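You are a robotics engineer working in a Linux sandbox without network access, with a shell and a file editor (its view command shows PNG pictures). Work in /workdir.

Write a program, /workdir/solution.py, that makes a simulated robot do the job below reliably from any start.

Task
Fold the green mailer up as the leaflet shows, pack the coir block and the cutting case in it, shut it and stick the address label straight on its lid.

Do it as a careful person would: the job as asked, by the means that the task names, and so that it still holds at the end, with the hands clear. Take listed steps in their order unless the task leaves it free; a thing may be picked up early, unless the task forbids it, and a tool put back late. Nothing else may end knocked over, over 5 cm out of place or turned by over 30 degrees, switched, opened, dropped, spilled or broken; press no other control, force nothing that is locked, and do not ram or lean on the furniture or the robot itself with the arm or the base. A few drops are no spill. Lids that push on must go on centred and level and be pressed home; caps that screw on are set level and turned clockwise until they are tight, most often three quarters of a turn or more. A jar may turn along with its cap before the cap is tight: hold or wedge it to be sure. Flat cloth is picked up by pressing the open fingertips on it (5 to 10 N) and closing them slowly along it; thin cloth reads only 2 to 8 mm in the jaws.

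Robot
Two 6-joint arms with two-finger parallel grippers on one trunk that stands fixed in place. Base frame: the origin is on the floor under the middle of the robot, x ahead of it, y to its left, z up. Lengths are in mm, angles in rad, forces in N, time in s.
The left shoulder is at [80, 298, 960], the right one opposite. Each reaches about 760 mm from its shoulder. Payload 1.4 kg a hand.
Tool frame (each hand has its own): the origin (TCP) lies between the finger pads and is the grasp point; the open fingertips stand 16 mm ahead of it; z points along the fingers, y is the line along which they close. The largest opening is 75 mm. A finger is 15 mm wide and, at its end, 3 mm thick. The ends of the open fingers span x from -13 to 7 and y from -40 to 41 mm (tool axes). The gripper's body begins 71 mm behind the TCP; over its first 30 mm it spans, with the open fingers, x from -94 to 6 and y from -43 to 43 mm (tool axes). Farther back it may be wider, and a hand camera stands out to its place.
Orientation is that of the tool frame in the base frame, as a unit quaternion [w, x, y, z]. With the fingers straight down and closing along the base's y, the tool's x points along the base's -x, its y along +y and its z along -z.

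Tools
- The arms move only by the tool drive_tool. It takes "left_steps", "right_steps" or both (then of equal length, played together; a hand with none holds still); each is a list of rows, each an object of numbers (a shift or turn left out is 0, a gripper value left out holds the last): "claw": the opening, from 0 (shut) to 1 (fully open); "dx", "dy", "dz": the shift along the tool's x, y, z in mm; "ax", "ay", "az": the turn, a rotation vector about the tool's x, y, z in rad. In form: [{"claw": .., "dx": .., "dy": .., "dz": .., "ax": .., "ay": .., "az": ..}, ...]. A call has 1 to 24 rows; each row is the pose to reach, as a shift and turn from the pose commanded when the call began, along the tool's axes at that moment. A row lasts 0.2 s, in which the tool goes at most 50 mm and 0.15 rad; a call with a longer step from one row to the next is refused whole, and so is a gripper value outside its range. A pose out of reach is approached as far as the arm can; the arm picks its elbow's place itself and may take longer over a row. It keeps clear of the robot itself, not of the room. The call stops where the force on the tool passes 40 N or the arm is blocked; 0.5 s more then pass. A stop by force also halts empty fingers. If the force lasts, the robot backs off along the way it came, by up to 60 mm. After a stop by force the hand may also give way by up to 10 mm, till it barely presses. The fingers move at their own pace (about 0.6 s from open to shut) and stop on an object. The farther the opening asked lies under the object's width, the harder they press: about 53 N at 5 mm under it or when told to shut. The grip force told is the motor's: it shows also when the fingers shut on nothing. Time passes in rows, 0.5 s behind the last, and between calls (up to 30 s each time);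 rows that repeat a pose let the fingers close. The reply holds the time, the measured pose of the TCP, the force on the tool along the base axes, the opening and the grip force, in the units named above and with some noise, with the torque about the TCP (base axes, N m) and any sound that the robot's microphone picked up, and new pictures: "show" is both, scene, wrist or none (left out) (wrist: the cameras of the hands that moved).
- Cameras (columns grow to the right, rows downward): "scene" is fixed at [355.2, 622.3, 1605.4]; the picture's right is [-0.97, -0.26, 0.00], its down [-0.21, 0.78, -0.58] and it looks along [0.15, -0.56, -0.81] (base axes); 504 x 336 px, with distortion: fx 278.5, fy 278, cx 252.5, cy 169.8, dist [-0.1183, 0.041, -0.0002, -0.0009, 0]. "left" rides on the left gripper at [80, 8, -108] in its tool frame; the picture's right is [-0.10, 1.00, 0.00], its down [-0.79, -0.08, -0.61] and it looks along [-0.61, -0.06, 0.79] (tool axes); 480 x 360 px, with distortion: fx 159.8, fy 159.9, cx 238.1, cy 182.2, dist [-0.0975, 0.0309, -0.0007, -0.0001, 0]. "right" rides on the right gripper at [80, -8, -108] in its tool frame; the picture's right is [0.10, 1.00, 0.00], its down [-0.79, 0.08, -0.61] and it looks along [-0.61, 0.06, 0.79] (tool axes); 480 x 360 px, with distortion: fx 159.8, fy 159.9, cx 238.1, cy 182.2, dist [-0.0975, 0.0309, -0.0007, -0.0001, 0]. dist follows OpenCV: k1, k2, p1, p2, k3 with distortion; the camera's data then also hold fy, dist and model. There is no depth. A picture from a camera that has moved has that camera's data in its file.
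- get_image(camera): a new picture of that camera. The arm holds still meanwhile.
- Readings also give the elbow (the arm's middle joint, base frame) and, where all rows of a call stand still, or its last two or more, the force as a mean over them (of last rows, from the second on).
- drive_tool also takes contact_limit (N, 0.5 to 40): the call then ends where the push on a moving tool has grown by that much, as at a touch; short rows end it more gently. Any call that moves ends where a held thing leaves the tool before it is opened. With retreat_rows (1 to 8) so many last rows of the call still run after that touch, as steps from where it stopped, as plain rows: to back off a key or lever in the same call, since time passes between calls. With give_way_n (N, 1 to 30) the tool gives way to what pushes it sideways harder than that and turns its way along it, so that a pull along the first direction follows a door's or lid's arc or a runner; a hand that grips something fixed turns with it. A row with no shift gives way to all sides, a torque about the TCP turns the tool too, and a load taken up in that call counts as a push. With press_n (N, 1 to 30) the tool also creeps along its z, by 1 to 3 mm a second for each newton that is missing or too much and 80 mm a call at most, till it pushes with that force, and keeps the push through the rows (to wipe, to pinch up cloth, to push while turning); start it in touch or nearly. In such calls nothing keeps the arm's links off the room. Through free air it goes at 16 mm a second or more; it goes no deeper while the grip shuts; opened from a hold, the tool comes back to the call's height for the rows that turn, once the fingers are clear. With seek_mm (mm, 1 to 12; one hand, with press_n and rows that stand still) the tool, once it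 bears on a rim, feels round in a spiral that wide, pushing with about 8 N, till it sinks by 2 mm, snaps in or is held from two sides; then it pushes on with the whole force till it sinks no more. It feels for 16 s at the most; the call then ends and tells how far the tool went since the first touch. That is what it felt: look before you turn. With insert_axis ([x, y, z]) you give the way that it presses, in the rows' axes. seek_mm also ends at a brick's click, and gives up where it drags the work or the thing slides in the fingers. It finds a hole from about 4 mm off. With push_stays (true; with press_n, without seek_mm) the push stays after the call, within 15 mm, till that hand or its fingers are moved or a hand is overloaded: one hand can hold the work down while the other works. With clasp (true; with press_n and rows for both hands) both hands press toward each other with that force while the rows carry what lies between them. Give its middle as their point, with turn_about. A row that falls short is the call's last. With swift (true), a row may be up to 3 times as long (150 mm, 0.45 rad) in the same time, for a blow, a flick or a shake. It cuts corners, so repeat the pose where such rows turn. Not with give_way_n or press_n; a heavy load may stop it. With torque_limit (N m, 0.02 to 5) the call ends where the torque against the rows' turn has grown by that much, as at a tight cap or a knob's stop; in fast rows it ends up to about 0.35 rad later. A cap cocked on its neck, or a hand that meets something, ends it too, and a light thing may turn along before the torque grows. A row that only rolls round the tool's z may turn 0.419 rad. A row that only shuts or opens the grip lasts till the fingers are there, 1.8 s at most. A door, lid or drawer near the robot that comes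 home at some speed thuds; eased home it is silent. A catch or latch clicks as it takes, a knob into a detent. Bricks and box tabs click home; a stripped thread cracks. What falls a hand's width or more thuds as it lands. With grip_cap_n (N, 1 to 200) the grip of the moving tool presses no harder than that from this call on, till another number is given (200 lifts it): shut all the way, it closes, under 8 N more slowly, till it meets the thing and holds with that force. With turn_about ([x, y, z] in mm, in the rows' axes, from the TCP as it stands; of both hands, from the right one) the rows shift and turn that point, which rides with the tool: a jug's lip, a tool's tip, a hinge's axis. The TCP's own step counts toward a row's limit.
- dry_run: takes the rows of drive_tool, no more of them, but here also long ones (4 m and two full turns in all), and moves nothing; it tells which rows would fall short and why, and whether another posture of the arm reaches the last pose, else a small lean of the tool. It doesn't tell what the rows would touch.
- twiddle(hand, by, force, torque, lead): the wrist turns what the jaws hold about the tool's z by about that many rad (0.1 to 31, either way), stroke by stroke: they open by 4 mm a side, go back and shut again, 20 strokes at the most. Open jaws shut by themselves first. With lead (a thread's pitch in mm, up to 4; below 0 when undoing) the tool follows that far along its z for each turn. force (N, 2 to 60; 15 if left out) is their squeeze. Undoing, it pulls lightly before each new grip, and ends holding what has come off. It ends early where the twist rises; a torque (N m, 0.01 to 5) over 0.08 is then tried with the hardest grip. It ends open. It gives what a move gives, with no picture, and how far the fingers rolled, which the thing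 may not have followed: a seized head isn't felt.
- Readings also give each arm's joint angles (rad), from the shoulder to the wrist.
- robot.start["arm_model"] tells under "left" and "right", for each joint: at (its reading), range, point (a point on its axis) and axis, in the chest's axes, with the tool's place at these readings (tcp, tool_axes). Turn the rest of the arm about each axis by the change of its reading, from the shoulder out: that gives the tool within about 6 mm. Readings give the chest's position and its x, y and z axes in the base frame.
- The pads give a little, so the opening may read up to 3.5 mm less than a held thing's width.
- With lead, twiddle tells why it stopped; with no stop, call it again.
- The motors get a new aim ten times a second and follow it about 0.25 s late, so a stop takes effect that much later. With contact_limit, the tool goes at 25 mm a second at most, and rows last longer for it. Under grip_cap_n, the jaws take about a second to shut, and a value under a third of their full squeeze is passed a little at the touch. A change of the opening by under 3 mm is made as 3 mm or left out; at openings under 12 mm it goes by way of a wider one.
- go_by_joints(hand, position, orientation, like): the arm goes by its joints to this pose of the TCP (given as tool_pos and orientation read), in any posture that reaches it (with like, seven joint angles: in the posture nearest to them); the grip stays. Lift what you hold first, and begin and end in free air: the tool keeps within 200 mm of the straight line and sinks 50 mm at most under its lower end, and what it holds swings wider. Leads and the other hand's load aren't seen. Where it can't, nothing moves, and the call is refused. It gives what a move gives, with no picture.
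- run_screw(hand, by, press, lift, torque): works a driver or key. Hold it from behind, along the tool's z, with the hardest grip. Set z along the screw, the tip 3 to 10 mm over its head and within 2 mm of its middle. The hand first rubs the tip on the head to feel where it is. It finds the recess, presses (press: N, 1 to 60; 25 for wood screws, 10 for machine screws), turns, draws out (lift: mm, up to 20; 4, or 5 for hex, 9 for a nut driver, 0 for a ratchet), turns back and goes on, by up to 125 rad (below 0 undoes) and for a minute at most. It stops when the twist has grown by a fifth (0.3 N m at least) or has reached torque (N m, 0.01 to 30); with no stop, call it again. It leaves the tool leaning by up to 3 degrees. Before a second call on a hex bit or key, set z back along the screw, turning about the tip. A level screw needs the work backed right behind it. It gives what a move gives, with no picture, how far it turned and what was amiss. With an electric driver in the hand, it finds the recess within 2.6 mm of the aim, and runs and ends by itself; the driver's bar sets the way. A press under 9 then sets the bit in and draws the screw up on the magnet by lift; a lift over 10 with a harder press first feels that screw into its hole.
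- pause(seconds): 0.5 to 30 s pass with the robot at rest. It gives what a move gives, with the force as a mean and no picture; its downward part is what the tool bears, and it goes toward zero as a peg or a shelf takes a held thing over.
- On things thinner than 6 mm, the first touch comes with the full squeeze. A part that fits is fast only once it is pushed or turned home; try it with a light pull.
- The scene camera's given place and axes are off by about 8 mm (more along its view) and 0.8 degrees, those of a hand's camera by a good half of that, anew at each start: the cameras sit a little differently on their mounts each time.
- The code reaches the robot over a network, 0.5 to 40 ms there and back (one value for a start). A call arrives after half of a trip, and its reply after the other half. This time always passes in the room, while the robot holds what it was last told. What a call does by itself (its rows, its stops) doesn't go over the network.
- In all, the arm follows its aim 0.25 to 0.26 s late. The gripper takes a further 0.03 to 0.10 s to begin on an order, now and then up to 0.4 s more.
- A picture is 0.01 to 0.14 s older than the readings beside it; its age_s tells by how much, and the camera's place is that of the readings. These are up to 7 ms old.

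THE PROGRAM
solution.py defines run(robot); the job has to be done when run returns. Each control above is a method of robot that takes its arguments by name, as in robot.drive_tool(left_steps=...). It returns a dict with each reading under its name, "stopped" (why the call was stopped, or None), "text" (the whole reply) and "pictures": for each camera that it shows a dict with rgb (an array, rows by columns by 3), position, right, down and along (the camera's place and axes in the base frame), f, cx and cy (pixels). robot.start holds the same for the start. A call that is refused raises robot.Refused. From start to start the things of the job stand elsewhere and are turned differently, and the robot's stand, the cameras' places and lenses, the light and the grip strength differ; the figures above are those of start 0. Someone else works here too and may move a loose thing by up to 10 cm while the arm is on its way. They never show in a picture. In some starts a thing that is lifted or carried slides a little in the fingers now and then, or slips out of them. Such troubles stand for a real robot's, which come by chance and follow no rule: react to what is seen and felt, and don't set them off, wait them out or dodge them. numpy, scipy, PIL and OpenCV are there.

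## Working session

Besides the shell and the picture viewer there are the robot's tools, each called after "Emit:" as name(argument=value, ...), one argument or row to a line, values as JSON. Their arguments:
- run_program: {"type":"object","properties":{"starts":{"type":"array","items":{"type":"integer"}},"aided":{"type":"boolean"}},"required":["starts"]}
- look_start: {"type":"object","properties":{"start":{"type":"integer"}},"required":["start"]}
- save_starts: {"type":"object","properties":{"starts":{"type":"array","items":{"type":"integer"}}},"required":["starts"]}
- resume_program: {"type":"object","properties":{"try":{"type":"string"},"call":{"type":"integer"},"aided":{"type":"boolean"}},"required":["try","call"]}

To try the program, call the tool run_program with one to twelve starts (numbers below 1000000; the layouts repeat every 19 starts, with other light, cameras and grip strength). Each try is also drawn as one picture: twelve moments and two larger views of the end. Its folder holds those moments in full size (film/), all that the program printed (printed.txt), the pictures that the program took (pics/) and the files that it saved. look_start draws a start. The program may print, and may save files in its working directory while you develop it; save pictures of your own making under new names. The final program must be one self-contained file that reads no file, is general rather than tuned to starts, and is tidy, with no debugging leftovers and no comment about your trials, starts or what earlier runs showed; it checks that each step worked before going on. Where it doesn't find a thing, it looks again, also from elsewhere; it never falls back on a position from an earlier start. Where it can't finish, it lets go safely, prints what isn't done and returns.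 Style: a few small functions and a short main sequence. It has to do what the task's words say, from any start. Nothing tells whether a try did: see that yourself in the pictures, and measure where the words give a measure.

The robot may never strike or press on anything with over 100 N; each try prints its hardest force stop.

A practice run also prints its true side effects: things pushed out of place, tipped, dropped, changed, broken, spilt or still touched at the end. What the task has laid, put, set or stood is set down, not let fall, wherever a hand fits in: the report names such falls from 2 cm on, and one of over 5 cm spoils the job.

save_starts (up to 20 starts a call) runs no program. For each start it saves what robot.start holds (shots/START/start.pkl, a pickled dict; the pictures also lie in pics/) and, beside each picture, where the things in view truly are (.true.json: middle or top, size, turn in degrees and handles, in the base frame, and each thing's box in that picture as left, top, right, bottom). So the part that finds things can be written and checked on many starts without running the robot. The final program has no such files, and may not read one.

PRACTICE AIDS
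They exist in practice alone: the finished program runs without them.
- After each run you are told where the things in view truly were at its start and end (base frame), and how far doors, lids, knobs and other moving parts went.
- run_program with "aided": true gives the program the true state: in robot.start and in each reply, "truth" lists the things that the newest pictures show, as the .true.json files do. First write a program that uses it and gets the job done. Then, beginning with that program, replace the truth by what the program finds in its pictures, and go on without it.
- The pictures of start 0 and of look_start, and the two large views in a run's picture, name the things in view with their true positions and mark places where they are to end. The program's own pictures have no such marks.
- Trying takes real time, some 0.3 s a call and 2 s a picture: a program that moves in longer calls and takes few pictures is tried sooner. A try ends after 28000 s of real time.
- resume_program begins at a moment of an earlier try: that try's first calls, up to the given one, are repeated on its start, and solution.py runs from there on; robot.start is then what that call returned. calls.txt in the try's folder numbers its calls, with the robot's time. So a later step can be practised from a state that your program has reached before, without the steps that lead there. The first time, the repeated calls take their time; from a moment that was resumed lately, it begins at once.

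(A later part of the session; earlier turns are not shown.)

View /workdir/tmp/c.png

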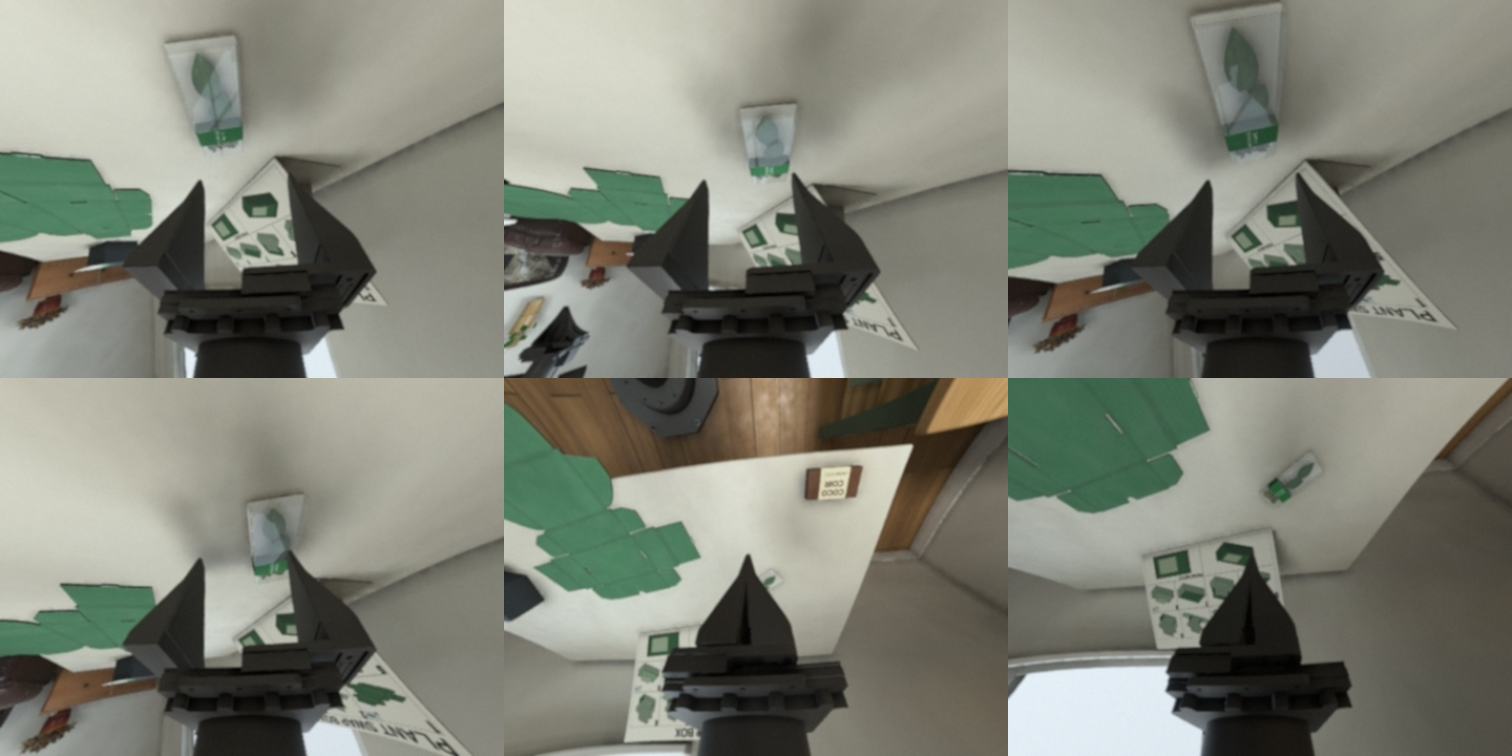

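```bash
cd /workdir && grep -E "THING cutting" runs/102_start31/log.txt | sed -n '8,14p'; grep -h "THING cutting case" runs/102*/log.txt runs/098*/log.txt | awk '{print}' | sed -E 's/.*\] +-?[0-9]+ (0\.[0-9]+) err \[ *(-?[0-9.]+) +(-?[0-9.]+) *\].*/\1 \2 \3/' | awk '$1>0.45{e=sqrt($2*$2+$3*$3); n++; if(e>15)b++; if(e>25)c++} END{print n,b,c}'; ./b 'show=("peel","press_flap")'
```

```text
82 THING cutting case [622. 361.] 132 0.71 err [4.6 8.6] 4.3
96 THING cutting case [622. 363.] 134 0.71 err [ 5.  10.6] 5.6
98 THING cutting case [627. 361.] 128 0.52 err [10.4  9. ] 0.4
322 THING cutting case [474. 503.] -91 0.76 err [-0.2 10.6] 1.4
67 3 2
```

Emit:
run_program(
  starts=[21,25,28,32,35,37,40,41,43,45],
  aided=true,
)

```text
start 21: the program ran to its end; ended at 845 s after 410 calls; force stops 0; side effects: none; picture: runs/104_start21/film.png
truly, at the start (base frame, mm): green mailer middle [387.0, 83.0, 736.0], turned -36.0 degrees; coir block middle [473.0, 383.0, 743.0], turned -163.0 degrees; green mailer inside top [390.0, 87.0, 738.0], turned -36.0 degrees; cutting case middle [344.0, 350.0, 743.0], turned -178.0 degrees; address label middle [283.0, -281.0, 810.0], turned -100.0 degrees; green mailer left back ear middle [340.0, 215.0, 736.0], turned to 0.0 degrees (shut 90.0, open 0.0); label feeder middle [330.0, -289.0, 772.0], turned -100.0 degrees; green mailer left wall top middle [258.0, 176.0, 736.0], turned to -0.0 degrees (shut 90.0, open 0.0); green mailer left outer wall middle [285.0, 157.0, 736.0], turned to -0.0 degrees (shut 90.0, open 0.0); green mailer left lid wing middle [395.0, 276.0, 736.0], turned to 0.0 degrees (shut 90.0, open 0.0); green mailer left inner wall middle [233.0, 194.0, 736.0], turned to -0.0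 degrees (shut 90.0, open 0.0); green mailer back wall middle [434.0, 149.0, 736.0], turned to -0.0 degrees (shut 90.0, open 0.0); green mailer left front ear middle [247.0, 86.0, 736.0], turned to -0.0 degrees (shut 90.0, open 0.0); green mailer lid middle [481.0, 214.0, 736.0], turned to -0.0 degrees (shut 90.0, open 0.0); green mailer tuck flap middle [525.0, 275.0, 736.0], turned to -0.0 degrees (shut 90.0, open 0.0); green mailer front wall middle [340.0, 18.0, 736.0], turned to 0.0 degrees (shut 90.0, open 0.0)
truly, at the end (base frame, mm): green mailer inside top [496.0, -37.0, 738.0], turned -86.0 degrees; address label middle [488.0, -46.0, 795.0], turned -83.0 degrees; label feeder middle [330.0, -289.0, 772.0], turned -100.0 degrees; green mailer right wall top middle [498.0, -130.0, 796.0], turned to 88.1 degrees (shut 90.0, open 0.0); green mailer right outer wall middle [499.0, -133.0, 766.0], turned to 89.5 degrees (shut 90.0, open 0.0); green mailer right inner wall middle [498.0, -126.0, 767.0], turned to 91.2 degrees (shut 90.0, open 0.0); green mailer right lid wing middle [499.0, -121.0, 772.0], turned to 91.5 degrees (shut 90.0, open 0.0); green mailer left wall top middle [487.0, 55.0, 796.0], turned to 85.2 degrees (shut 90.0, open 0.0); green mailer left front ear middle [457.0, 53.0, 765.0], turned to 89.4 degrees (shut 90.0, open 0.0); green mailer left outer wall middle [486.0, 58.0, 766.0], turned to 89.5 degrees (shut 90.0, open 0.0); green mailer front wall middle [441.0, -41.0, 766.0], turned to 89.3 degrees (shut 90.0, open 0.0); green mailer tuck flap middle [444.0, -41.0, 765.0], turned to 88.1 degrees (shut 90.0, open 0.0); green mailer left inner wall middle [487.0, 51.0, 767.0], turned to 94.1 degrees (shut 90.0, open 0.0); green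 mailer lid middle [493.0, -37.0, 793.0], turned to 91.5 degrees (shut 90.0, open 0.0); green mailer left lid wing middle [489.0, 42.0, 772.0], turned to 103.3 degrees (shut 90.0, open 0.0)
truly, parts that move: green mailer left back ear turns from 90 (shut) to 0 (open) degrees: 0 at the start, -6.1 to 159 on the way, 89.5 at the end; green mailer left wall top turns from 90 (shut) to 0 (open) degrees: -0 at the start, -1.7 to 99.2 on the way, 85.2 at the end; green mailer left outer wall turns from 90 (shut) to 0 (open) degrees: -0 at the start, -6.1 to 90.4 on the way, 89.5 at the end; green mailer left lid wing turns from 90 (shut) to 0 (open) degrees: 0 at the start, 0 to 172 on the way, 103.3 at the end; green mailer left inner wall turns from 90 (shut) to 0 (open) degrees: -0 at the start, -0.3 to 111.2 on the way, 94.1 at the end; green mailer back wall turns from 90 (shut) to 0 (open) degrees: -0 at the start, -0.1 to 138.8 on the way, 91.2 at the end; green mailer left front ear turns from 90 (shut) to 0 (open) degrees: -0 at the start, -30.8 to 154.7 on the way, 89.4 at the end; green mailer lid turns from 90 (shut) to 0 (open) degrees: -0 at the start, -14.1 to 91.5 on the way, 91.5 at the end
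clear_table: stopped in row 1 (left hand): the held thing left the tool; the commanded pose is now the measured one

start 25: the program ran to its end; ended at 828 s after 395 calls; force stops 0; side effects: none; picture: runs/104_start25/film.png
truly, at the start (base frame, mm): green mailer middle [459.0, 78.0, 736.0], turned -75.0 degrees; coir block middle [420.0, 384.0, 743.0], turned 107.0 degrees; green mailer inside top [463.0, 79.0, 738.0], turned -75.0 degrees; cutting case middle [588.0, 373.0, 743.0], turned -63.0 degrees; address label middle [423.0, -266.0, 810.0], turned -103.0 degrees; green mailer right front ear middle [412.0, -54.0, 736.0], turned to -0.0 degrees (shut 90.0, open 0.0); green mailer left inner wall middle [409.0, 261.0, 736.0], turned to -0.0 degrees (shut 90.0, open 0.0); green mailer left wall top middle [417.0, 231.0, 736.0], turned to -0.0 degrees (shut 90.0, open 0.0); green mailer left front ear middle [352.0, 168.0, 736.0], turned to -0.0 degrees (shut 90.0, open 0.0); green mailer left outer wall middle [426.0, 199.0, 736.0], turned to -0.0 degrees (shut 90.0, open 0.0); green mailer front wall middle [381.0, 57.0, 736.0], turned to 0.0 degrees (shut 90.0, open 0.0); green mailer right outer wall middle [492.0, -43.0, 736.0], turned to -0.0 degrees (shut 90.0, open 0.0); green mailer right wall top middle [501.0, -75.0, 736.0], turned to -0.0 degrees (shut 90.0, open 0.0); green mailer right inner wall middle [509.0, -106.0, 736.0], turned to -0.0 degrees (shut 90.0, open 0.0); label feeder middle [470.0, -277.0, 772.0], turned -103.0 degrees; green mailer left back ear middle [505.0, 210.0, 736.0], turned to 0.0 degrees (shut 90.0, open 0.0)
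truly, at the end (base frame, mm): green mailer inside top [507.0, -70.0, 738.0], turned -91.0 degrees; address label middle [501.0, -66.0, 795.0], turned -89.0 degrees; label feeder middle [470.0, -277.0, 772.0], turned -103.0 degrees; green mailer right wall top middle [503.0, -163.0, 796.0], turned to 88.2 degrees (shut 90.0, open 0.0); green mailer right front ear middle [473.0, -162.0, 765.0], turned to 89.4 degrees (shut 90.0, open 0.0); green mailer right outer wall middle [503.0, -166.0, 766.0], turned to 89.5 degrees (shut 90.0, open 0.0); green mailer right inner wall middle [503.0, -159.0, 767.0], turned to 91.1 degrees (shut 90.0, open 0.0); green mailer right lid wing middle [504.0, -154.0, 772.0], turned to 91.6 degrees (shut 90.0, open 0.0); green mailer front wall middle [452.0, -70.0, 766.0], turned to 89.2 degrees (shut 90.0, open 0.0); green mailer tuck flap middle [455.0, -70.0, 765.0], turned to 88.2 degrees (shut 90.0, open 0.0); green mailer lid middle [504.0, -70.0, 793.0], turned to 91.4 degrees (shut 90.0, open 0.0)
truly, parts that move: green mailer right front ear turns from 90 (shut) to 0 (open) degrees: -0 at the start, -28.8 to 152.2 on the way, 89.4 at the end; green mailer left inner wall turns from 90 (shut) to 0 (open) degrees: -0 at the start, -4.4 to 111.5 on the way, 94.3 at the end; green mailer left wall top turns from 90 (shut) to 0 (open) degrees: -0 at the start, -4.4 to 99.3 on the way, 85 at the end; green mailer left front ear turns from 90 (shut) to 0 (open) degrees: -0 at the start, -28.8 to 155.1 on the way, 89.4 at the end; green mailer left outer wall turns from 90 (shut) to 0 (open) degrees: -0 at the start, -5 to 90.4 on the way, 89.5 at the end; green mailer front wall turns from 90 (shut) to 0 (open) degrees: 0 at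 the start, 0 to 148.9 on the way, 89.2 at the end; green mailer right outer wall turns from 90 (shut) to 0 (open) degrees: -0 at the start, -0.7 to 90.4 on the way, 89.5 at the end; green mailer right wall top turns from 90 (shut) to 0 (open) degrees: -0 at the start, -0 to 99.1 on the way, 88.2 at the end

start 28: the program ran to its end; ended at 808 s after 388 calls; force stops 0; side effects: none; picture: runs/104_start28/film.png
truly, at the start (base frame, mm): green mailer middle [451.0, -16.0, 736.0], turned -31.0 degrees; coir block middle [349.0, 460.0, 743.0], turned 127.0 degrees; green mailer inside top [453.0, -13.0, 738.0], turned -31.0 degrees; cutting case middle [415.0, 337.0, 743.0], turned 20.0 degrees; address label middle [329.0, -313.0, 810.0], turned -102.0 degrees; green mailer left front ear middle [311.0, -25.0, 736.0], turned to -0.0 degrees (shut 90.0, open 0.0); green mailer left outer wall middle [344.0, 49.0, 736.0], turned to -0.0 degrees (shut 90.0, open 0.0); green mailer left wall top middle [315.0, 66.0, 736.0], turned to -0.0 degrees (shut 90.0, open 0.0); green mailer front wall middle [409.0, -85.0, 736.0], turned to 0.0 degrees (shut 90.0, open 0.0); green mailer left inner wall middle [288.0, 82.0, 736.0], turned to -0.0 degrees (shut 90.0, open 0.0); green mailer left back ear middle [394.0, 111.0, 736.0], turned to 0.0 degrees (shut 90.0, open 0.0); green mailer left lid wing middle [443.0, 176.0, 736.0], turned to 0.0 degrees (shut 90.0, open 0.0); green mailer back wall middle [493.0, 53.0, 736.0], turned to -0.0 degrees (shut 90.0, open 0.0); green mailer right front ear middle [508.0, -144.0, 736.0], turned to -0.0 degrees (shut 90.0, open 0.0); label feeder middle [376.0, -323.0, 772.0], turned -102.0 degrees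; green mailer right outer wall middle [558.0, -81.0, 736.0], turned to -0.0 degrees (shut 90.0, open 0.0)
truly, at the end (base frame, mm): green mailer inside top [488.0, -50.0, 738.0], turned -89.0 degrees; address label middle [488.0, -49.0, 795.0], turned -87.0 degrees; label feeder middle [376.0, -323.0, 772.0], turned -102.0 degrees; green mailer right wall top middle [486.0, -142.0, 796.0], turned to 86.9 degrees (shut 90.0, open 0.0); green mailer right front ear middle [456.0, -143.0, 765.0], turned to 89.4 degrees (shut 90.0, open 0.0); green mailer right outer wall middle [486.0, -146.0, 766.0], turned to 89.5 degrees (shut 90.0, open 0.0); green mailer right inner wall middle [486.0, -139.0, 767.0], turned to 92.4 degrees (shut 90.0, open 0.0); green mailer right lid wing middle [487.0, -134.0, 772.0], turned to 90.2 degrees (shut 90.0, open 0.0); green mailer front wall middle [432.0, -51.0, 766.0], turned to 89.3 degrees (shut 90.0, open 0.0); green mailer tuck flap middle [435.0, -51.0, 765.0], turned to 88.1 degrees (shut 90.0, open 0.0); green mailer left wall top middle [483.0, 43.0, 796.0], turned to 89.5 degrees (shut 90.0, open 0.0); green mailer lid middle [485.0, -50.0, 793.0], turned to 91.4 degrees (shut 90.0, open 0.0); green mailer left front ear middle [453.0, 42.0, 765.0], turned to 89.4 degrees (shut 90.0, open 0.0); green mailer left outer wall middle [483.0, 46.0, 766.0], turned to 89.5 degrees (shut 90.0, open 0.0); green mailer left inner wall middle [483.0, 39.0, 767.0], turned to 89.8 degrees (shut 90.0, open 0.0)
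truly, parts that move: green mailer left front ear turns from 90 (shut) to 0 (open) degrees: -0 at the start, -30.3 to 156.1 on the way, 89.4 at the end; green mailer left outer wall turns from 90 (shut) to 0 (open) degrees: -0 at the start, -5.1 to 90.4 on the way, 89.5 at the end; green mailer left wall top turns from 90 (shut) to 0 (open) degrees: -0 at the start, -4.8 to 99.4 on the way, 89.5 at the end; green mailer front wall turns from 90 (shut) to 0 (open) degrees: 0 at the start, 0 to 149.3 on the way, 89.3 at the end; green mailer left inner wall turns from 90 (shut) to 0 (open) degrees: -0 at the start, -4.6 to 109.6 on the way, 89.8 at the end; green mailer left back ear turns from 90 (shut) to 0 (open) degrees: 0 at the start, -6.1 to 158 on the way, 89.5 at the end; green mailer left lid wing turns from 90 (shut) to 0 (open) degrees: 0 at the start, 0 to 172 on the way, 103.3 at the end; green mailer back wall turns from 90 (shut) to 0 (open) degrees: -0 at the start, -0 to 138.7 on the way, 91.2 at the end

start 32: the program ran to its end; ended at 1005 s after 493 calls; force stops 0; side effects: none; picture: runs/104_start32/film.png
truly, at the start (base frame, mm): green mailer middle [500.0, 85.0, 736.0], turned 62.0 degrees; coir block middle [432.0, 473.0, 743.0], turned 22.0 degrees; green mailer inside top [496.0, 87.0, 738.0], turned 62.0 degrees; cutting case middle [640.0, 396.0, 743.0], turned 90.0 degrees; address label middle [433.0, -247.0, 810.0], turned -113.0 degrees; green mailer right lid wing middle [409.0, 255.0, 736.0], turned to 0.0 degrees (shut 90.0, open 0.0); green mailer tuck flap middle [292.0, 198.0, 736.0], turned to -0.0 degrees (shut 90.0, open 0.0); green mailer left lid wing middle [308.0, 69.0, 736.0], turned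 to 0.0 degrees (shut 90.0, open 0.0); green mailer left back ear middle [375.0, 22.0, 736.0], turned to 0.0 degrees (shut 90.0, open 0.0); green mailer lid middle [359.0, 162.0, 736.0], turned to -0.0 degrees (shut 90.0, open 0.0); green mailer right back ear middle [485.0, 224.0, 736.0], turned to 0.0 degrees (shut 90.0, open 0.0); green mailer left inner wall middle [409.0, -82.0, 736.0], turned to -0.0 degrees (shut 90.0, open 0.0); green mailer left wall top middle [424.0, -54.0, 736.0], turned to -0.0 degrees (shut 90.0, open 0.0); green mailer left outer wall middle [440.0, -25.0, 736.0], turned to -0.0 degrees (shut 90.0, open 0.0); green mailer back wall middle [429.0, 124.0, 736.0], turned to -0.0 degrees (shut 90.0, open 0.0); green mailer right outer wall middle [560.0, 195.0, 736.0], turned to -0.0 degrees (shut 90.0, open 0.0)
truly, at the end (base frame, mm): address label middle [491.0, -72.0, 820.0], turned -93.0 degrees; label feeder middle [477.0, -266.0, 772.0], turned -113.0 degrees; green mailer right wall top middle [488.0, -157.0, 796.0], turned to 89.0 degrees (shut 90.0, open 0.0); green mailer right lid wing middle [484.0, -148.0, 795.0], turned to 91.8 degrees (shut 90.0, open 0.0); green mailer right outer wall middle [488.0, -161.0, 766.0], turned to 89.5 degrees (shut 90.0, open 0.0); green mailer tuck flap middle [448.0, -63.0, 809.0], turned to 104.8 degrees (shut 90.0, open 0.0); green mailer lid middle [497.0, -65.0, 815.0], turned to 65.9 degrees (shut 90.0, open 0.0); green mailer front wall middle [441.0, -62.0, 766.0], turned to 89.5 degrees (shut 90.0, open 0.0); green mailer back wall middle [544.0, -67.0, 766.0], turned to 91.1 degrees (shut 90.0, open 0.0); green mailer left wall top middle [498.0, 28.0, 796.0], turned to 86.2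 degrees (shut 90.0, open 0.0)
truly, parts that move: green mailer right lid wing turns from 90 (shut) to 0 (open) degrees: 0 at the start, -1.5 to 156.3 on the way, 91.8 at the end; green mailer tuck flap turns from 90 (shut) to 0 (open) degrees: -0 at the start, -5.5 to 146 on the way, 104.8 at the end; green mailer left lid wing turns from 90 (shut) to 0 (open) degrees: 0 at the start, 0 to 172 on the way, 103.1 at the end; green mailer left back ear turns from 90 (shut) to 0 (open) degrees: 0 at the start, -6.1 to 156.1 on the way, 89.5 at the end; green mailer lid turns from 90 (shut) to 0 (open) degrees: -0 at the start, -14 to 81.9 on the way, 65.9 at the end; green mailer right back ear turns from 90 (shut) to 0 (open) degrees: 0 at the start, -1.1 to 160 on the way, 89.5 at the end; green mailer left inner wall turns from 90 (shut) to 0 (open) degrees: -0 at the start, -3.6 to 110.3 on the way, 93.1 at the end; green mailer left wall top turns from 90 (shut) to 0 (open) degrees: -0 at the start, -3.7 to 99.2 on the way, 86.2 at the end
fold_wings: the right wing did not stay in
fold_wings: the right wing did not stay in
fold_wings: the right wing did not stay in

start 35: the program ran to its end; ended at 878 s after 424 calls; force stops 0; side effects: none; picture: runs/104_start35/film.png
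truly, at the start (base frame, mm): green mailer middle [471.0, 53.0, 736.0], turned -121.0 degrees; coir block middle [455.0, 328.0, 743.0], turned 13.0 degrees; green mailer inside top [474.0, 51.0, 738.0], turned -121.0 degrees; cutting case middle [596.0, 289.0, 743.0], turned -45.0 degrees; address label middle [543.0, -332.0, 810.0], turned -60.0 degrees; green mailer right inner wall middle [371.0, -109.0, 736.0], turned to -0.0 degrees (shut 90.0, open 0.0); green mailer right wall top middle [388.0, -82.0, 736.0], turned to -0.0 degrees (shut 90.0, open 0.0); green mailer right outer wall middle [405.0, -54.0, 736.0], turned to -0.0 degrees (shut 90.0, open 0.0); green mailer right front ear middle [343.0, -4.0, 736.0], turned to -0.0 degrees (shut 90.0, open 0.0); green mailer left front ear middle [463.0, 193.0, 736.0], turned to -0.0 degrees (shut 90.0, open 0.0); green mailer front wall middle [402.0, 95.0, 736.0], turned to 0.0 degrees (shut 90.0, open 0.0); green mailer right back ear middle [479.0, -86.0, 736.0], turned to 0.0 degrees (shut 90.0, open 0.0); green mailer left outer wall middle [536.0, 160.0, 736.0], turned to -0.0 degrees (shut 90.0, open 0.0); green mailer left wall top middle [553.0, 188.0, 736.0], turned to -0.0 degrees (shut 90.0, open 0.0); green mailer right lid wing middle [553.0, -121.0, 736.0], turned to 0.0 degrees (shut 90.0, open 0.0); green mailer left inner wall middle [570.0, 215.0, 736.0], turned to -0.0 degrees (shut 90.0, open 0.0)
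truly, at the end (base frame, mm): green mailer inside top [506.0, -48.0, 738.0], turned -86.0 degrees; address label middle [502.0, -45.0, 795.0], turned -85.0 degrees; label feeder middle [585.0, -308.0, 772.0], turned -61.0 degrees; green mailer right wall top middle [509.0, -140.0, 796.0], turned to 89.2 degrees (shut 90.0, open 0.0); green mailer right outer wall middle [509.0, -144.0, 766.0], turned to 89.5 degrees (shut 90.0, open 0.0); green mailer right inner wall middle [509.0, -137.0, 767.0], turned to 90.1 degrees (shut 90.0, open 0.0); green mailer right lid wing middle [509.0, -131.0, 772.0], turned to 92.5 degrees (shut 90.0, open 0.0); green mailer front wall middle [451.0, -52.0, 766.0], turned to 89.3 degrees (shut 90.0, open 0.0); green mailer tuck flap middle [454.0, -51.0, 765.0], turned to 88.1 degrees (shut 90.0, open 0.0); green mailer left wall top middle [496.0, 45.0, 796.0], turned to 87.0 degrees (shut 90.0, open 0.0); green mailer lid middle [503.0, -48.0, 793.0], turned to 91.4 degrees (shut 90.0, open 0.0); green mailer left front ear middle [467.0, 42.0, 765.0], turned to 89.4 degrees (shut 90.0, open 0.0); green mailer left outer wall middle [496.0, 48.0, 766.0], turned to 89.5 degrees (shut 90.0, open 0.0); green mailer left inner wall middle [496.0, 41.0, 767.0], turned to 92.3 degrees (shut 90.0, open 0.0)
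truly, parts that move: green mailer right inner wall turns from 90 (shut) to 0 (open) degrees: -0 at the start, -0 to 110.6 on the way, 90.1 at the end; green mailer right wall top turns from 90 (shut) to 0 (open) degrees: -0 at the start, -0 to 98.6 on the way, 89.2 at the end; green mailer right outer wall turns from 90 (shut) to 0 (open) degrees: -0 at the start, -0 to 90.4 on the way, 89.5 at the end; green mailer right front ear turns from 90 (shut) to 0 (open) degrees: -0 at the start, -32.2 to 153.7 on the way, 89.4 at the end; green mailer left front ear turns from 90 (shut) to 0 (open) degrees: -0 at the start, -32.2 to 154.4 on the way, 89.4 at the end; green mailer front wall turns from 90 (shut) to 0 (open) degrees: 0 at the start, 0 to 149.7 on the way, 89.3 at the end; green mailer right back ear turns from 90 (shut) to 0 (open) degrees: 0 at the start, -1.2 to 161.6 on the way, 89.4 at the end; green mailer left outer wall turns from 90 (shut) to 0 (open) degrees: -0 at the start, -4.9 to 90.4 on the way, 89.5 at the end
shut_lid: the flap did not bend

start 37: the program ran to its end; ended at 826 s after 406 calls; force stops 1, the hardest at 40 N; side effects: none; picture: runs/104_start37/film.png
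truly, at the start (base frame, mm): green mailer middle [359.0, 109.0, 736.0], turned -92.0 degrees; coir block middle [431.0, 440.0, 743.0], turned 115.0 degrees; green mailer inside top [363.0, 108.0, 738.0], turned -92.0 degrees; cutting case middle [594.0, 414.0, 743.0], turned -154.0 degrees; address label middle [438.0, -247.0, 810.0], turned -93.0 degrees; green mailer right front ear middle [276.0, -4.0, 736.0], turned to -0.0 degrees (shut 90.0, open 0.0); green mailer right outer wall middle [355.0, -17.0, 736.0], turned to -0.0 degrees (shut 90.0, open 0.0); green mailer right wall top middle [354.0, -50.0, 736.0], turned to -0.0 degrees (shut 90.0, open 0.0); green mailer right inner wall middle [353.0, -82.0, 736.0], turned to -0.0 degrees (shut 90.0, open 0.0); green mailer left front ear middle [283.0, 226.0, 736.0], turned to -0.0 degrees (shut 90.0, open 0.0); green mailer front wall middle [278.0, 111.0, 736.0], turned to -0.0 degrees (shut 90.0, open 0.0); green mailer left wall top middle [363.0, 267.0, 736.0], turned to -0.0 degrees (shut 90.0, open 0.0); green mailer left inner wall middle [364.0, 299.0, 736.0], turned to -0.0 degrees (shut 90.0, open 0.0); green mailer left outer wall middle [362.0, 234.0, 736.0], turned to -0.0 degrees (shut 90.0, open 0.0); green mailer right back ear middle [435.0, -9.0, 736.0], turned to 0.0 degrees (shut 90.0, open 0.0); green mailer left back ear middle [442.0, 221.0, 736.0], turned to 0.0 degrees (shut 90.0, open 0.0)
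truly, at the end (base frame, mm): green mailer inside top [494.0, -44.0, 738.0], turned -88.0 degrees; address label middle [492.0, -47.0, 795.0], turned -87.0 degrees; label feeder middle [486.0, -249.0, 772.0], turned -93.0 degrees; green mailer right wall top middle [493.0, -136.0, 796.0], turned to 83.8 degrees (shut 90.0, open 0.0); green mailer right outer wall middle [493.0, -140.0, 766.0], turned to 89.6 degrees (shut 90.0, open 0.0); green mailer right inner wall middle [493.0, -133.0, 768.0], turned to 95.4 degrees (shut 90.0, open 0.0); green mailer right lid wing middle [494.0, -126.0, 772.0], turned to 94.3 degrees (shut 90.0, open 0.0); green mailer left wall top middle [487.0, 49.0, 796.0], turned to 86.0 degrees (shut 90.0, open 0.0); green mailer front wall middle [438.0, -45.0, 766.0], turned to 89.2 degrees (shut 90.0, open 0.0); green mailer tuck flap middle [441.0, -45.0, 765.0], turned to 88.1 degrees (shut 90.0, open 0.0); green mailer lid middle [490.0, -44.0, 793.0], turned to 91.5 degrees (shut 90.0, open 0.0); green mailer left outer wall middle [487.0, 52.0, 766.0], turned to 89.5 degrees (shut 90.0, open 0.0); green mailer left inner wall middle [487.0, 45.0, 767.0], turned to 93.2 degrees (shut 90.0, open 0.0)
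truly, parts that move: green mailer right front ear turns from 90 (shut) to 0 (open) degrees: -0 at the start, -29.5 to 152.3 on the way, 89.4 at the end; green mailer right outer wall turns from 90 (shut) to 0 (open) degrees: -0 at the start, -0.6 to 90.4 on the way, 89.6 at the end; green mailer right wall top turns from 90 (shut) to 0 (open) degrees: -0 at the start, -0 to 98.9 on the way, 83.8 at the end; green mailer right inner wall turns from 90 (shut) to 0 (open) degrees: -0 at the start, -0 to 111.4 on the way, 95.4 at the end; green mailer left front ear turns from 90 (shut) to 0 (open) degrees: -0 at the start, -29.5 to 155.6 on the way, 89.4 at the end; green mailer front wall turns from 90 (shut) to 0 (open) degrees: -0 at the start, -0 to 149.1 on the way, 89.2 at the end; green mailer left wall top turns from 90 (shut) to 0 (open) degrees: -0 at the start, -2.8 to 98.8 on the way, 86 at the end; green mailer left inner wall turns from 90 (shut) to 0 (open) degrees: -0 at the start, -1.3 to 110.2 on the way, 93.2 at the end

start 40: the program ran to its end; ended at 1005 s after 480 calls; force stops 0; side effects: none; picture: runs/104_start40/film.png
truly, at the start (base frame, mm): green mailer middle [387.0, 83.0, 736.0], turned -36.0 degrees; coir block middle [473.0, 383.0, 743.0], turned -163.0 degrees; green mailer inside top [390.0, 87.0, 738.0], turned -36.0 degrees; cutting case middle [344.0, 350.0, 743.0], turned -178.0 degrees; address label middle [283.0, -281.0, 810.0], turned -100.0 degrees; green mailer left back ear middle [340.0, 215.0, 736.0], turned to 0.0 degrees (shut 90.0, open 0.0); green mailer front wall middle [340.0, 18.0, 736.0], turned to 0.0 degrees (shut 90.0, open 0.0); green mailer left inner wall middle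 [233.0, 194.0, 736.0], turned to -0.0 degrees (shut 90.0, open 0.0); green mailer left wall top middle [258.0, 176.0, 736.0], turned to -0.0 degrees (shut 90.0, open 0.0); green mailer left lid wing middle [395.0, 276.0, 736.0], turned to 0.0 degrees (shut 90.0, open 0.0); green mailer left outer wall middle [285.0, 157.0, 736.0], turned to -0.0 degrees (shut 90.0, open 0.0); green mailer left front ear middle [247.0, 86.0, 736.0], turned to -0.0 degrees (shut 90.0, open 0.0); green mailer right front ear middle [434.0, -48.0, 736.0], turned to -0.0 degrees (shut 90.0, open 0.0); green mailer back wall middle [434.0, 149.0, 736.0], turned to -0.0 degrees (shut 90.0, open 0.0); green mailer lid middle [481.0, 214.0, 736.0], turned to -0.0 degrees (shut 90.0, open 0.0); label feeder middle [330.0, -289.0, 772.0], turned -100.0 degrees
truly, at the end (base frame, mm): green mailer inside top [477.0, -40.0, 738.0], turned -88.0 degrees; address label middle [284.0, -274.0, 810.0], turned -103.0 degrees; label feeder middle [330.0, -285.0, 772.0], turned -103.0 degrees; green mailer right wall top middle [476.0, -132.0, 796.0], turned to 89.2 degrees (shut 90.0, open 0.0); green mailer right front ear middle [447.0, -133.0, 765.0], turned to 89.4 degrees (shut 90.0, open 0.0); green mailer right outer wall middle [476.0, -136.0, 766.0], turned to 89.5 degrees (shut 90.0, open 0.0); green mailer right inner wall middle [476.0, -129.0, 767.0], turned to 90.1 degrees (shut 90.0, open 0.0); green mailer left wall top middle [470.0, 53.0, 796.0], turned to 85.7 degrees (shut 90.0, open 0.0); green mailer left outer wall middle [470.0, 56.0, 766.0], turned to 89.5 degrees (shut 90.0, open 0.0); green mailer front wall middle [421.0, -41.0, 766.0], turned to 89.2 degrees (shut 90.0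, open 0.0); green mailer tuck flap middle [424.0, -41.0, 765.0], turned to 88.2 degrees (shut 90.0, open 0.0); green mailer lid middle [474.0, -40.0, 793.0], turned to 91.3 degrees (shut 90.0, open 0.0); green mailer left inner wall middle [471.0, 49.0, 767.0], turned to 93.5 degrees (shut 90.0, open 0.0)
truly, parts that move: green mailer left back ear turns from 90 (shut) to 0 (open) degrees: 0 at the start, -6.3 to 155.3 on the way, 89.5 at the end; green mailer front wall turns from 90 (shut) to 0 (open) degrees: 0 at the start, 0 to 149.5 on the way, 89.2 at the end; green mailer left inner wall turns from 90 (shut) to 0 (open) degrees: -0 at the start, -0 to 111 on the way, 93.5 at the end; green mailer left wall top turns from 90 (shut) to 0 (open) degrees: -0 at the start, -0.8 to 99.3 on the way, 85.7 at the end; green mailer left lid wing turns from 90 (shut) to 0 (open) degrees: 0 at the start, 0 to 172 on the way, 103.3 at the end; green mailer left outer wall turns from 90 (shut) to 0 (open) degrees: -0 at the start, -5.9 to 90.4 on the way, 89.5 at the end; green mailer left front ear turns from 90 (shut) to 0 (open) degrees: -0 at the start, -30.7 to 156.1 on the way, 89.4 at the end; green mailer right front ear turns from 90 (shut) to 0 (open) degrees: -0 at the start, -30.7 to 153.2 on the way, 89.4 at the end
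shut_lid: stopped in row 4 (left hand): the arm was blocked; the commanded pose is now the measured one
stick_label: the label was not seen over the lid
stick_label: the label could not be made out
stick_label: the label was not seen over the lid
stick_label: the label was not seen over the lid
stick_label: the label was not seen over the lid
GAVE UP stick_label

start 41: the program ran to its end; ended at 867 s after 417 calls; force stops 0; side effects: none; picture: runs/104_start41/film.png
truly, at the start (base frame, mm): green mailer middle [493.0, 11.0, 736.0], turned -86.0 degrees; coir block middle [382.0, 246.0, 743.0], turned 113.0 degrees; green mailer inside top [497.0, 12.0, 738.0], turned -86.0 degrees; cutting case middle [548.0, 414.0, 743.0], turned -24.0 degrees; address label middle [489.0, -334.0, 810.0], turned -73.0 degrees; green mailer left front ear middle [405.0, 120.0, 736.0], turned to -0.0 degrees (shut 90.0, open 0.0); green mailer left inner wall middle [479.0, 201.0, 736.0], turned to -0.0 degrees (shut 90.0, open 0.0); green mailer left wall top middle [481.0, 169.0, 736.0], turned to -0.0 degrees (shut 90.0, open 0.0); green mailer left outer wall middle [483.0, 136.0, 736.0], turned to -0.0 degrees (shut 90.0, open 0.0); green mailer right front ear middle [422.0, -109.0, 736.0], turned to -0.0 degrees (shut 90.0, open 0.0); green mailer front wall middle [412.0, 5.0, 736.0], turned to 0.0 degrees (shut 90.0, open 0.0); green mailer left back ear middle [563.0, 132.0, 736.0], turned to 0.0 degrees (shut 90.0, open 0.0); green mailer right outer wall middle [502.0, -114.0, 736.0], turned to -0.0 degrees (shut 90.0, open 0.0); green mailer right wall top middle [504.0, -147.0, 736.0], turned to -0.0 degrees (shut 90.0, open 0.0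); green mailer right inner wall middle [507.0, -179.0, 736.0], turned to -0.0 degrees (shut 90.0, open 0.0); green mailer back wall middle [574.0, 17.0, 736.0], turned to -0.0 degrees (shut 90.0, open 0.0)
truly, at the end (base frame, mm): green mailer inside top [507.0, -84.0, 738.0], turned -88.0 degrees; address label middle [500.0, -84.0, 795.0], turned -87.0 degrees; label feeder middle [535.0, -320.0, 772.0], turned -73.0 degrees; green mailer right wall top middle [506.0, -176.0, 796.0], turned to 86.5 degrees (shut 90.0, open 0.0); green mailer right outer wall middle [506.0, -180.0, 766.0], turned to 89.5 degrees (shut 90.0, open 0.0); green mailer right inner wall middle [506.0, -173.0, 767.0], turned to 92.8 degrees (shut 90.0, open 0.0); green mailer right lid wing middle [507.0, -167.0, 772.0], turned to 92.2 degrees (shut 90.0, open 0.0); green mailer front wall middle [451.0, -86.0, 766.0], turned to 89.3 degrees (shut 90.0, open 0.0); green mailer tuck flap middle [454.0, -85.0, 765.0], turned to 88.1 degrees (shut 90.0, open 0.0); green mailer lid middle [503.0, -84.0, 793.0], turned to 91.5 degrees (shut 90.0, open 0.0); green mailer back wall middle [554.0, -82.0, 766.0], turned to 91.2 degrees (shut 90.0, open 0.0)
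truly, parts that move: green mailer left front ear turns from 90 (shut) to 0 (open) degrees: -0 at the start, -32.2 to 154.3 on the way, 89.4 at the end; green mailer left inner wall turns from 90 (shut) to 0 (open) degrees: -0 at the start, -2 to 108.6 on the way, 89.3 at the end; green mailer left wall top turns from 90 (shut) to 0 (open) degrees: -0 at the start, -3.8 to 99.1 on the way, 90 at the end; green mailer left outer wall turns from 90 (shut) to 0 (open) degrees: -0 at the start, -5.6 to 90.4 on the way, 89.5 at the end; green mailer right front ear turns from 90 (shut) to 0 (open) degrees: -0 at the start, -32.2 to 150.9 on the way, 89.4 at the end; green mailer front wall turns from 90 (shut) to 0 (open) degrees: 0 at the start, 0 to 149.8 on the way, 89.3 at the end; green mailer left back ear turns from 90 (shut) to 0 (open) degrees: 0 at the start, -6.4 to 157.8 on the way, 89.5 at the end; green mailer right outer wall turns from 90 (shut) to 0 (open) degrees: -0 at the start, -0 to 90.4 on the way, 89.5 at the end
smooth_label: a pose was out of reach

start 43: the program ran to its end; ended at 1095 s after 522 calls; force stops 1, the hardest at 40 N; side effects: none; picture: runs/104_start43/film.png
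truly, at the start (base frame, mm): green mailer middle [384.0, 103.0, 736.0], turned -84.0 degrees; coir block middle [635.0, 342.0, 743.0], turned -144.0 degrees; green mailer inside top [388.0, 103.0, 738.0], turned -84.0 degrees; cutting case middle [537.0, 347.0, 743.0], turned 96.0 degrees; address label middle [350.0, -298.0, 810.0], turned -76.0 degrees; green mailer right front ear middle [317.0, -20.0, 736.0], turned to -0.0 degrees (shut 90.0, open 0.0); green mailer right inner wall middle [405.0, -86.0, 736.0], turned to -0.0 degrees (shut 90.0, open 0.0); green mailer right wall top middle [401.0, -54.0, 736.0], turned to -0.0 degrees (shut 90.0, open 0.0); green mailer right outer wall middle [398.0, -22.0, 736.0], turned to -0.0 degrees (shut 90.0, open 0.0); green mailer right back ear middle [476.0, -3.0, 736.0], turned to 0.0 degrees (shut 90.0, open 0.0); label feeder middle [397.0, -287.0, 772.0], turned -76.0 degrees; green mailer front wall middle [304.0, 94.0, 736.0], turned to 0.0 degrees (shut 90.0, open 0.0); green mailer back wall middle [465.0, 112.0, 736.0], turned to -0.0 degrees (shut 90.0, open 0.0); green mailer right lid wing middle [555.0, 15.0, 736.0], turned to 0.0 degrees (shut 90.0, open 0.0); green mailer left front ear middle [293.0, 209.0, 736.0], turned to -0.0 degrees (shut 90.0, open 0.0); green mailer lid middle [544.0, 120.0, 736.0], turned to -0.0 degrees (shut 90.0, open 0.0)
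truly, at the end (base frame, mm): green mailer inside top [487.0, -58.0, 738.0], turned -90.0 degrees; address label middle [483.0, -58.0, 795.0], turned -89.0 degrees; label feeder middle [397.0, -287.0, 772.0], turned -76.0 degrees; green mailer right wall top middle [483.0, -151.0, 796.0], turned to 87.4 degrees (shut 90.0, open 0.0); green mailer right outer wall middle [483.0, -154.0, 766.0], turned to 89.5 degrees (shut 90.0, open 0.0); green mailer right inner wall middle [483.0, -147.0, 767.0], turned to 91.9 degrees (shut 90.0, open 0.0); green mailer right lid wing middle [485.0, -142.0, 772.0], turned to 90.9 degrees (shut 90.0, open 0.0); green mailer front wall middle [431.0, -58.0, 766.0], turned to 89.2 degrees (shut 90.0, open 0.0); green mailer tuck flap middle [434.0, -58.0, 765.0], turned to 88.1 degrees (shut 90.0, open 0.0); green mailer lid middle [483.0, -58.0, 793.0], turned to 91.4 degrees (shut 90.0, open 0.0); green mailer left wall top middle [483.0, 35.0, 796.0], turned to 87.3 degrees (shut 90.0, open 0.0); green mailer left front ear middle [453.0, 35.0, 765.0], turned to 89.4 degrees (shut 90.0, open 0.0); green mailer left outer wall middle [483.0, 38.0, 766.0], turned to 89.5 degrees (shut 90.0, open 0.0)
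truly, parts that move: green mailer right front ear turns from 90 (shut) to 0 (open) degrees: -0 at the start, -32.3 to 153.2 on the way, 89.4 at the end; green mailer right inner wall turns from 90 (shut) to 0 (open) degrees: -0 at the start, -0 to 110.3 on the way, 91.9 at the end; green mailer right wall top turns from 90 (shut) to 0 (open) degrees: -0 at the start, -0 to 99.1 on the way, 87.4 at the end; green mailer right outer wall turns from 90 (shut) to 0 (open) degrees: -0 at the start, -0.5 to 90.4 on the way, 89.5 at the end; green mailer right back ear turns from 90 (shut) to 0 (open) degrees: 0 at the start, -1.1 to 157.1 on the way, 89.5 at the end; green mailer front wall turns from 90 (shut) to 0 (open) degrees: 0 at the start, 0 to 149.8 on the way, 89.2 at the end; green mailer back wall turns from 90 (shut) to 0 (open) degrees: -0 at the start, -0 to 138.6 on the way, 91.2 at the end; green mailer right lid wing turns from 90 (shut) to 0 (open) degrees: 0 at the start, 0 to 154.7 on the way, 90.9 at the end
clear_table: the coir block could not be made out
clear_table: the coir block could not be made out
stick_label: stopped in row 3 (right hand): the force on the tool passed its limit at 40 N (the readings are from after the stop); the commanded pose is now the measured one
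stick_label: the label could not be made out
smooth_label: a pose was out of reach

start 45: the program ran to its end; ended at 824 s after 396 calls; force stops 1, the hardest at 40 N; side effects: none; picture: runs/104_start45/film.png
truly, at the start (base frame, mm): green mailer middle [480.0, 72.0, 736.0], turned -80.0 degrees; coir block middle [536.0, 462.0, 743.0], turned 24.0 degrees; green mailer inside top [484.0, 72.0, 738.0], turned -80.0 degrees; cutting case middle [569.0, 329.0, 743.0], turned 177.0 degrees; address label middle [472.0, -315.0, 810.0], turned -74.0 degrees; green mailer right front ear middle [421.0, -55.0, 736.0], turned to -0.0 degrees (shut 90.0, open 0.0); green mailer front wall middle [401.0, 58.0, 736.0], turned to -0.0 degrees (shut 90.0, open 0.0); green mailer left front ear middle [382.0, 171.0, 736.0], turned to -0.0 degrees (shut 90.0, open 0.0); green mailer right outer wall middle [502.0, -52.0, 736.0], turned to -0.0 degrees (shut 90.0, open 0.0); green mailer right wall top middle [507.0, -84.0, 736.0], turned to -0.0 degrees (shut 90.0, open 0.0); green mailer right inner wall middle [513.0, -116.0, 736.0], turned to -0.0 degrees (shut 90.0, open 0.0); green mailer left outer wall middle [459.0, 195.0, 736.0], turned to -0.0 degrees (shut 90.0, open 0.0); green mailer left wall top middle [453.0, 228.0, 736.0], turned to -0.0 degrees (shut 90.0, open 0.0); green mailer left inner wall middle [448.0, 259.0, 736.0], turned to -0.0 degrees (shut 90.0, open 0.0); green mailer right back ear middle [578.0, -28.0, 736.0], turned to 0.0 degrees (shut 90.0, open 0.0); green mailer back wall middle [560.0, 85.0, 736.0], turned to -0.0 degrees (shut 90.0, open 0.0)
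truly, at the end (base frame, mm): green mailer inside top [502.0, -73.0, 738.0], turned -93.0 degrees; address label middle [497.0, -70.0, 795.0], turned -90.0 degrees; label feeder middle [519.0, -302.0, 772.0], turned -74.0 degrees; green mailer right wall top middle [493.0, -166.0, 796.0], turned to 86.8 degrees (shut 90.0, open 0.0); green mailer right front ear middle [464.0, -164.0, 765.0], turned to 89.4 degrees (shut 90.0, open 0.0); green mailer right outer wall middle [493.0, -169.0, 766.0], turned to 89.5 degrees (shut 90.0, open 0.0); green mailer right inner wall middle [494.0, -162.0, 767.0], turned to 92.4 degrees (shut 90.0, open 0.0); green mailer right lid wing middle [495.0, -157.0, 772.0], turned to 91.8 degrees (shut 90.0, open 0.0); green mailer front wall middle [446.0, -71.0, 766.0], turned to 89.3 degrees (shut 90.0, open 0.0); green mailer tuck flap middle [449.0, -71.0, 765.0], turned to 88.1 degrees (shut 90.0, open 0.0); green mailer lid middle [498.0, -73.0, 793.0], turned to 91.5 degrees (shut 90.0, open 0.0); green mailer back wall middle [548.0, -75.0, 766.0], turned to 91.2 degrees (shut 90.0, open 0.0)
truly, parts that move: green mailer right front ear turns from 90 (shut) to 0 (open) degrees: -0 at the start, -30 to 152.3 on the way, 89.4 at the end; green mailer front wall turns from 90 (shut) to 0 (open) degrees: -0 at the start, -0 to 149.3 on the way, 89.3 at the end; green mailer left front ear turns from 90 (shut) to 0 (open) degrees: -0 at the start, -30 to 153.1 on the way, 89.4 at the end; green mailer right outer wall turns from 90 (shut) to 0 (open) degrees: -0 at the start, -0.5 to 90.4 on the way, 89.5 at the end; green mailer right wall top turns from 90 (shut) to 0 (open) degrees: -0 at the start, -0 to 99.2 on the way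, 86.8 at the end; green mailer right inner wall turns from 90 (shut) to 0 (open) degrees: -0 at the start, -0 to 110.7 on the way, 92.4 at the end; green mailer left outer wall turns from 90 (shut) to 0 (open) degrees: -0 at the start, -4.9 to 90.4 on the way, 89.5 at the end; green mailer left wall top turns from 90 (shut) to 0 (open) degrees: -0 at the start, -4.9 to 99.3 on the way, 92.7 at the end
```

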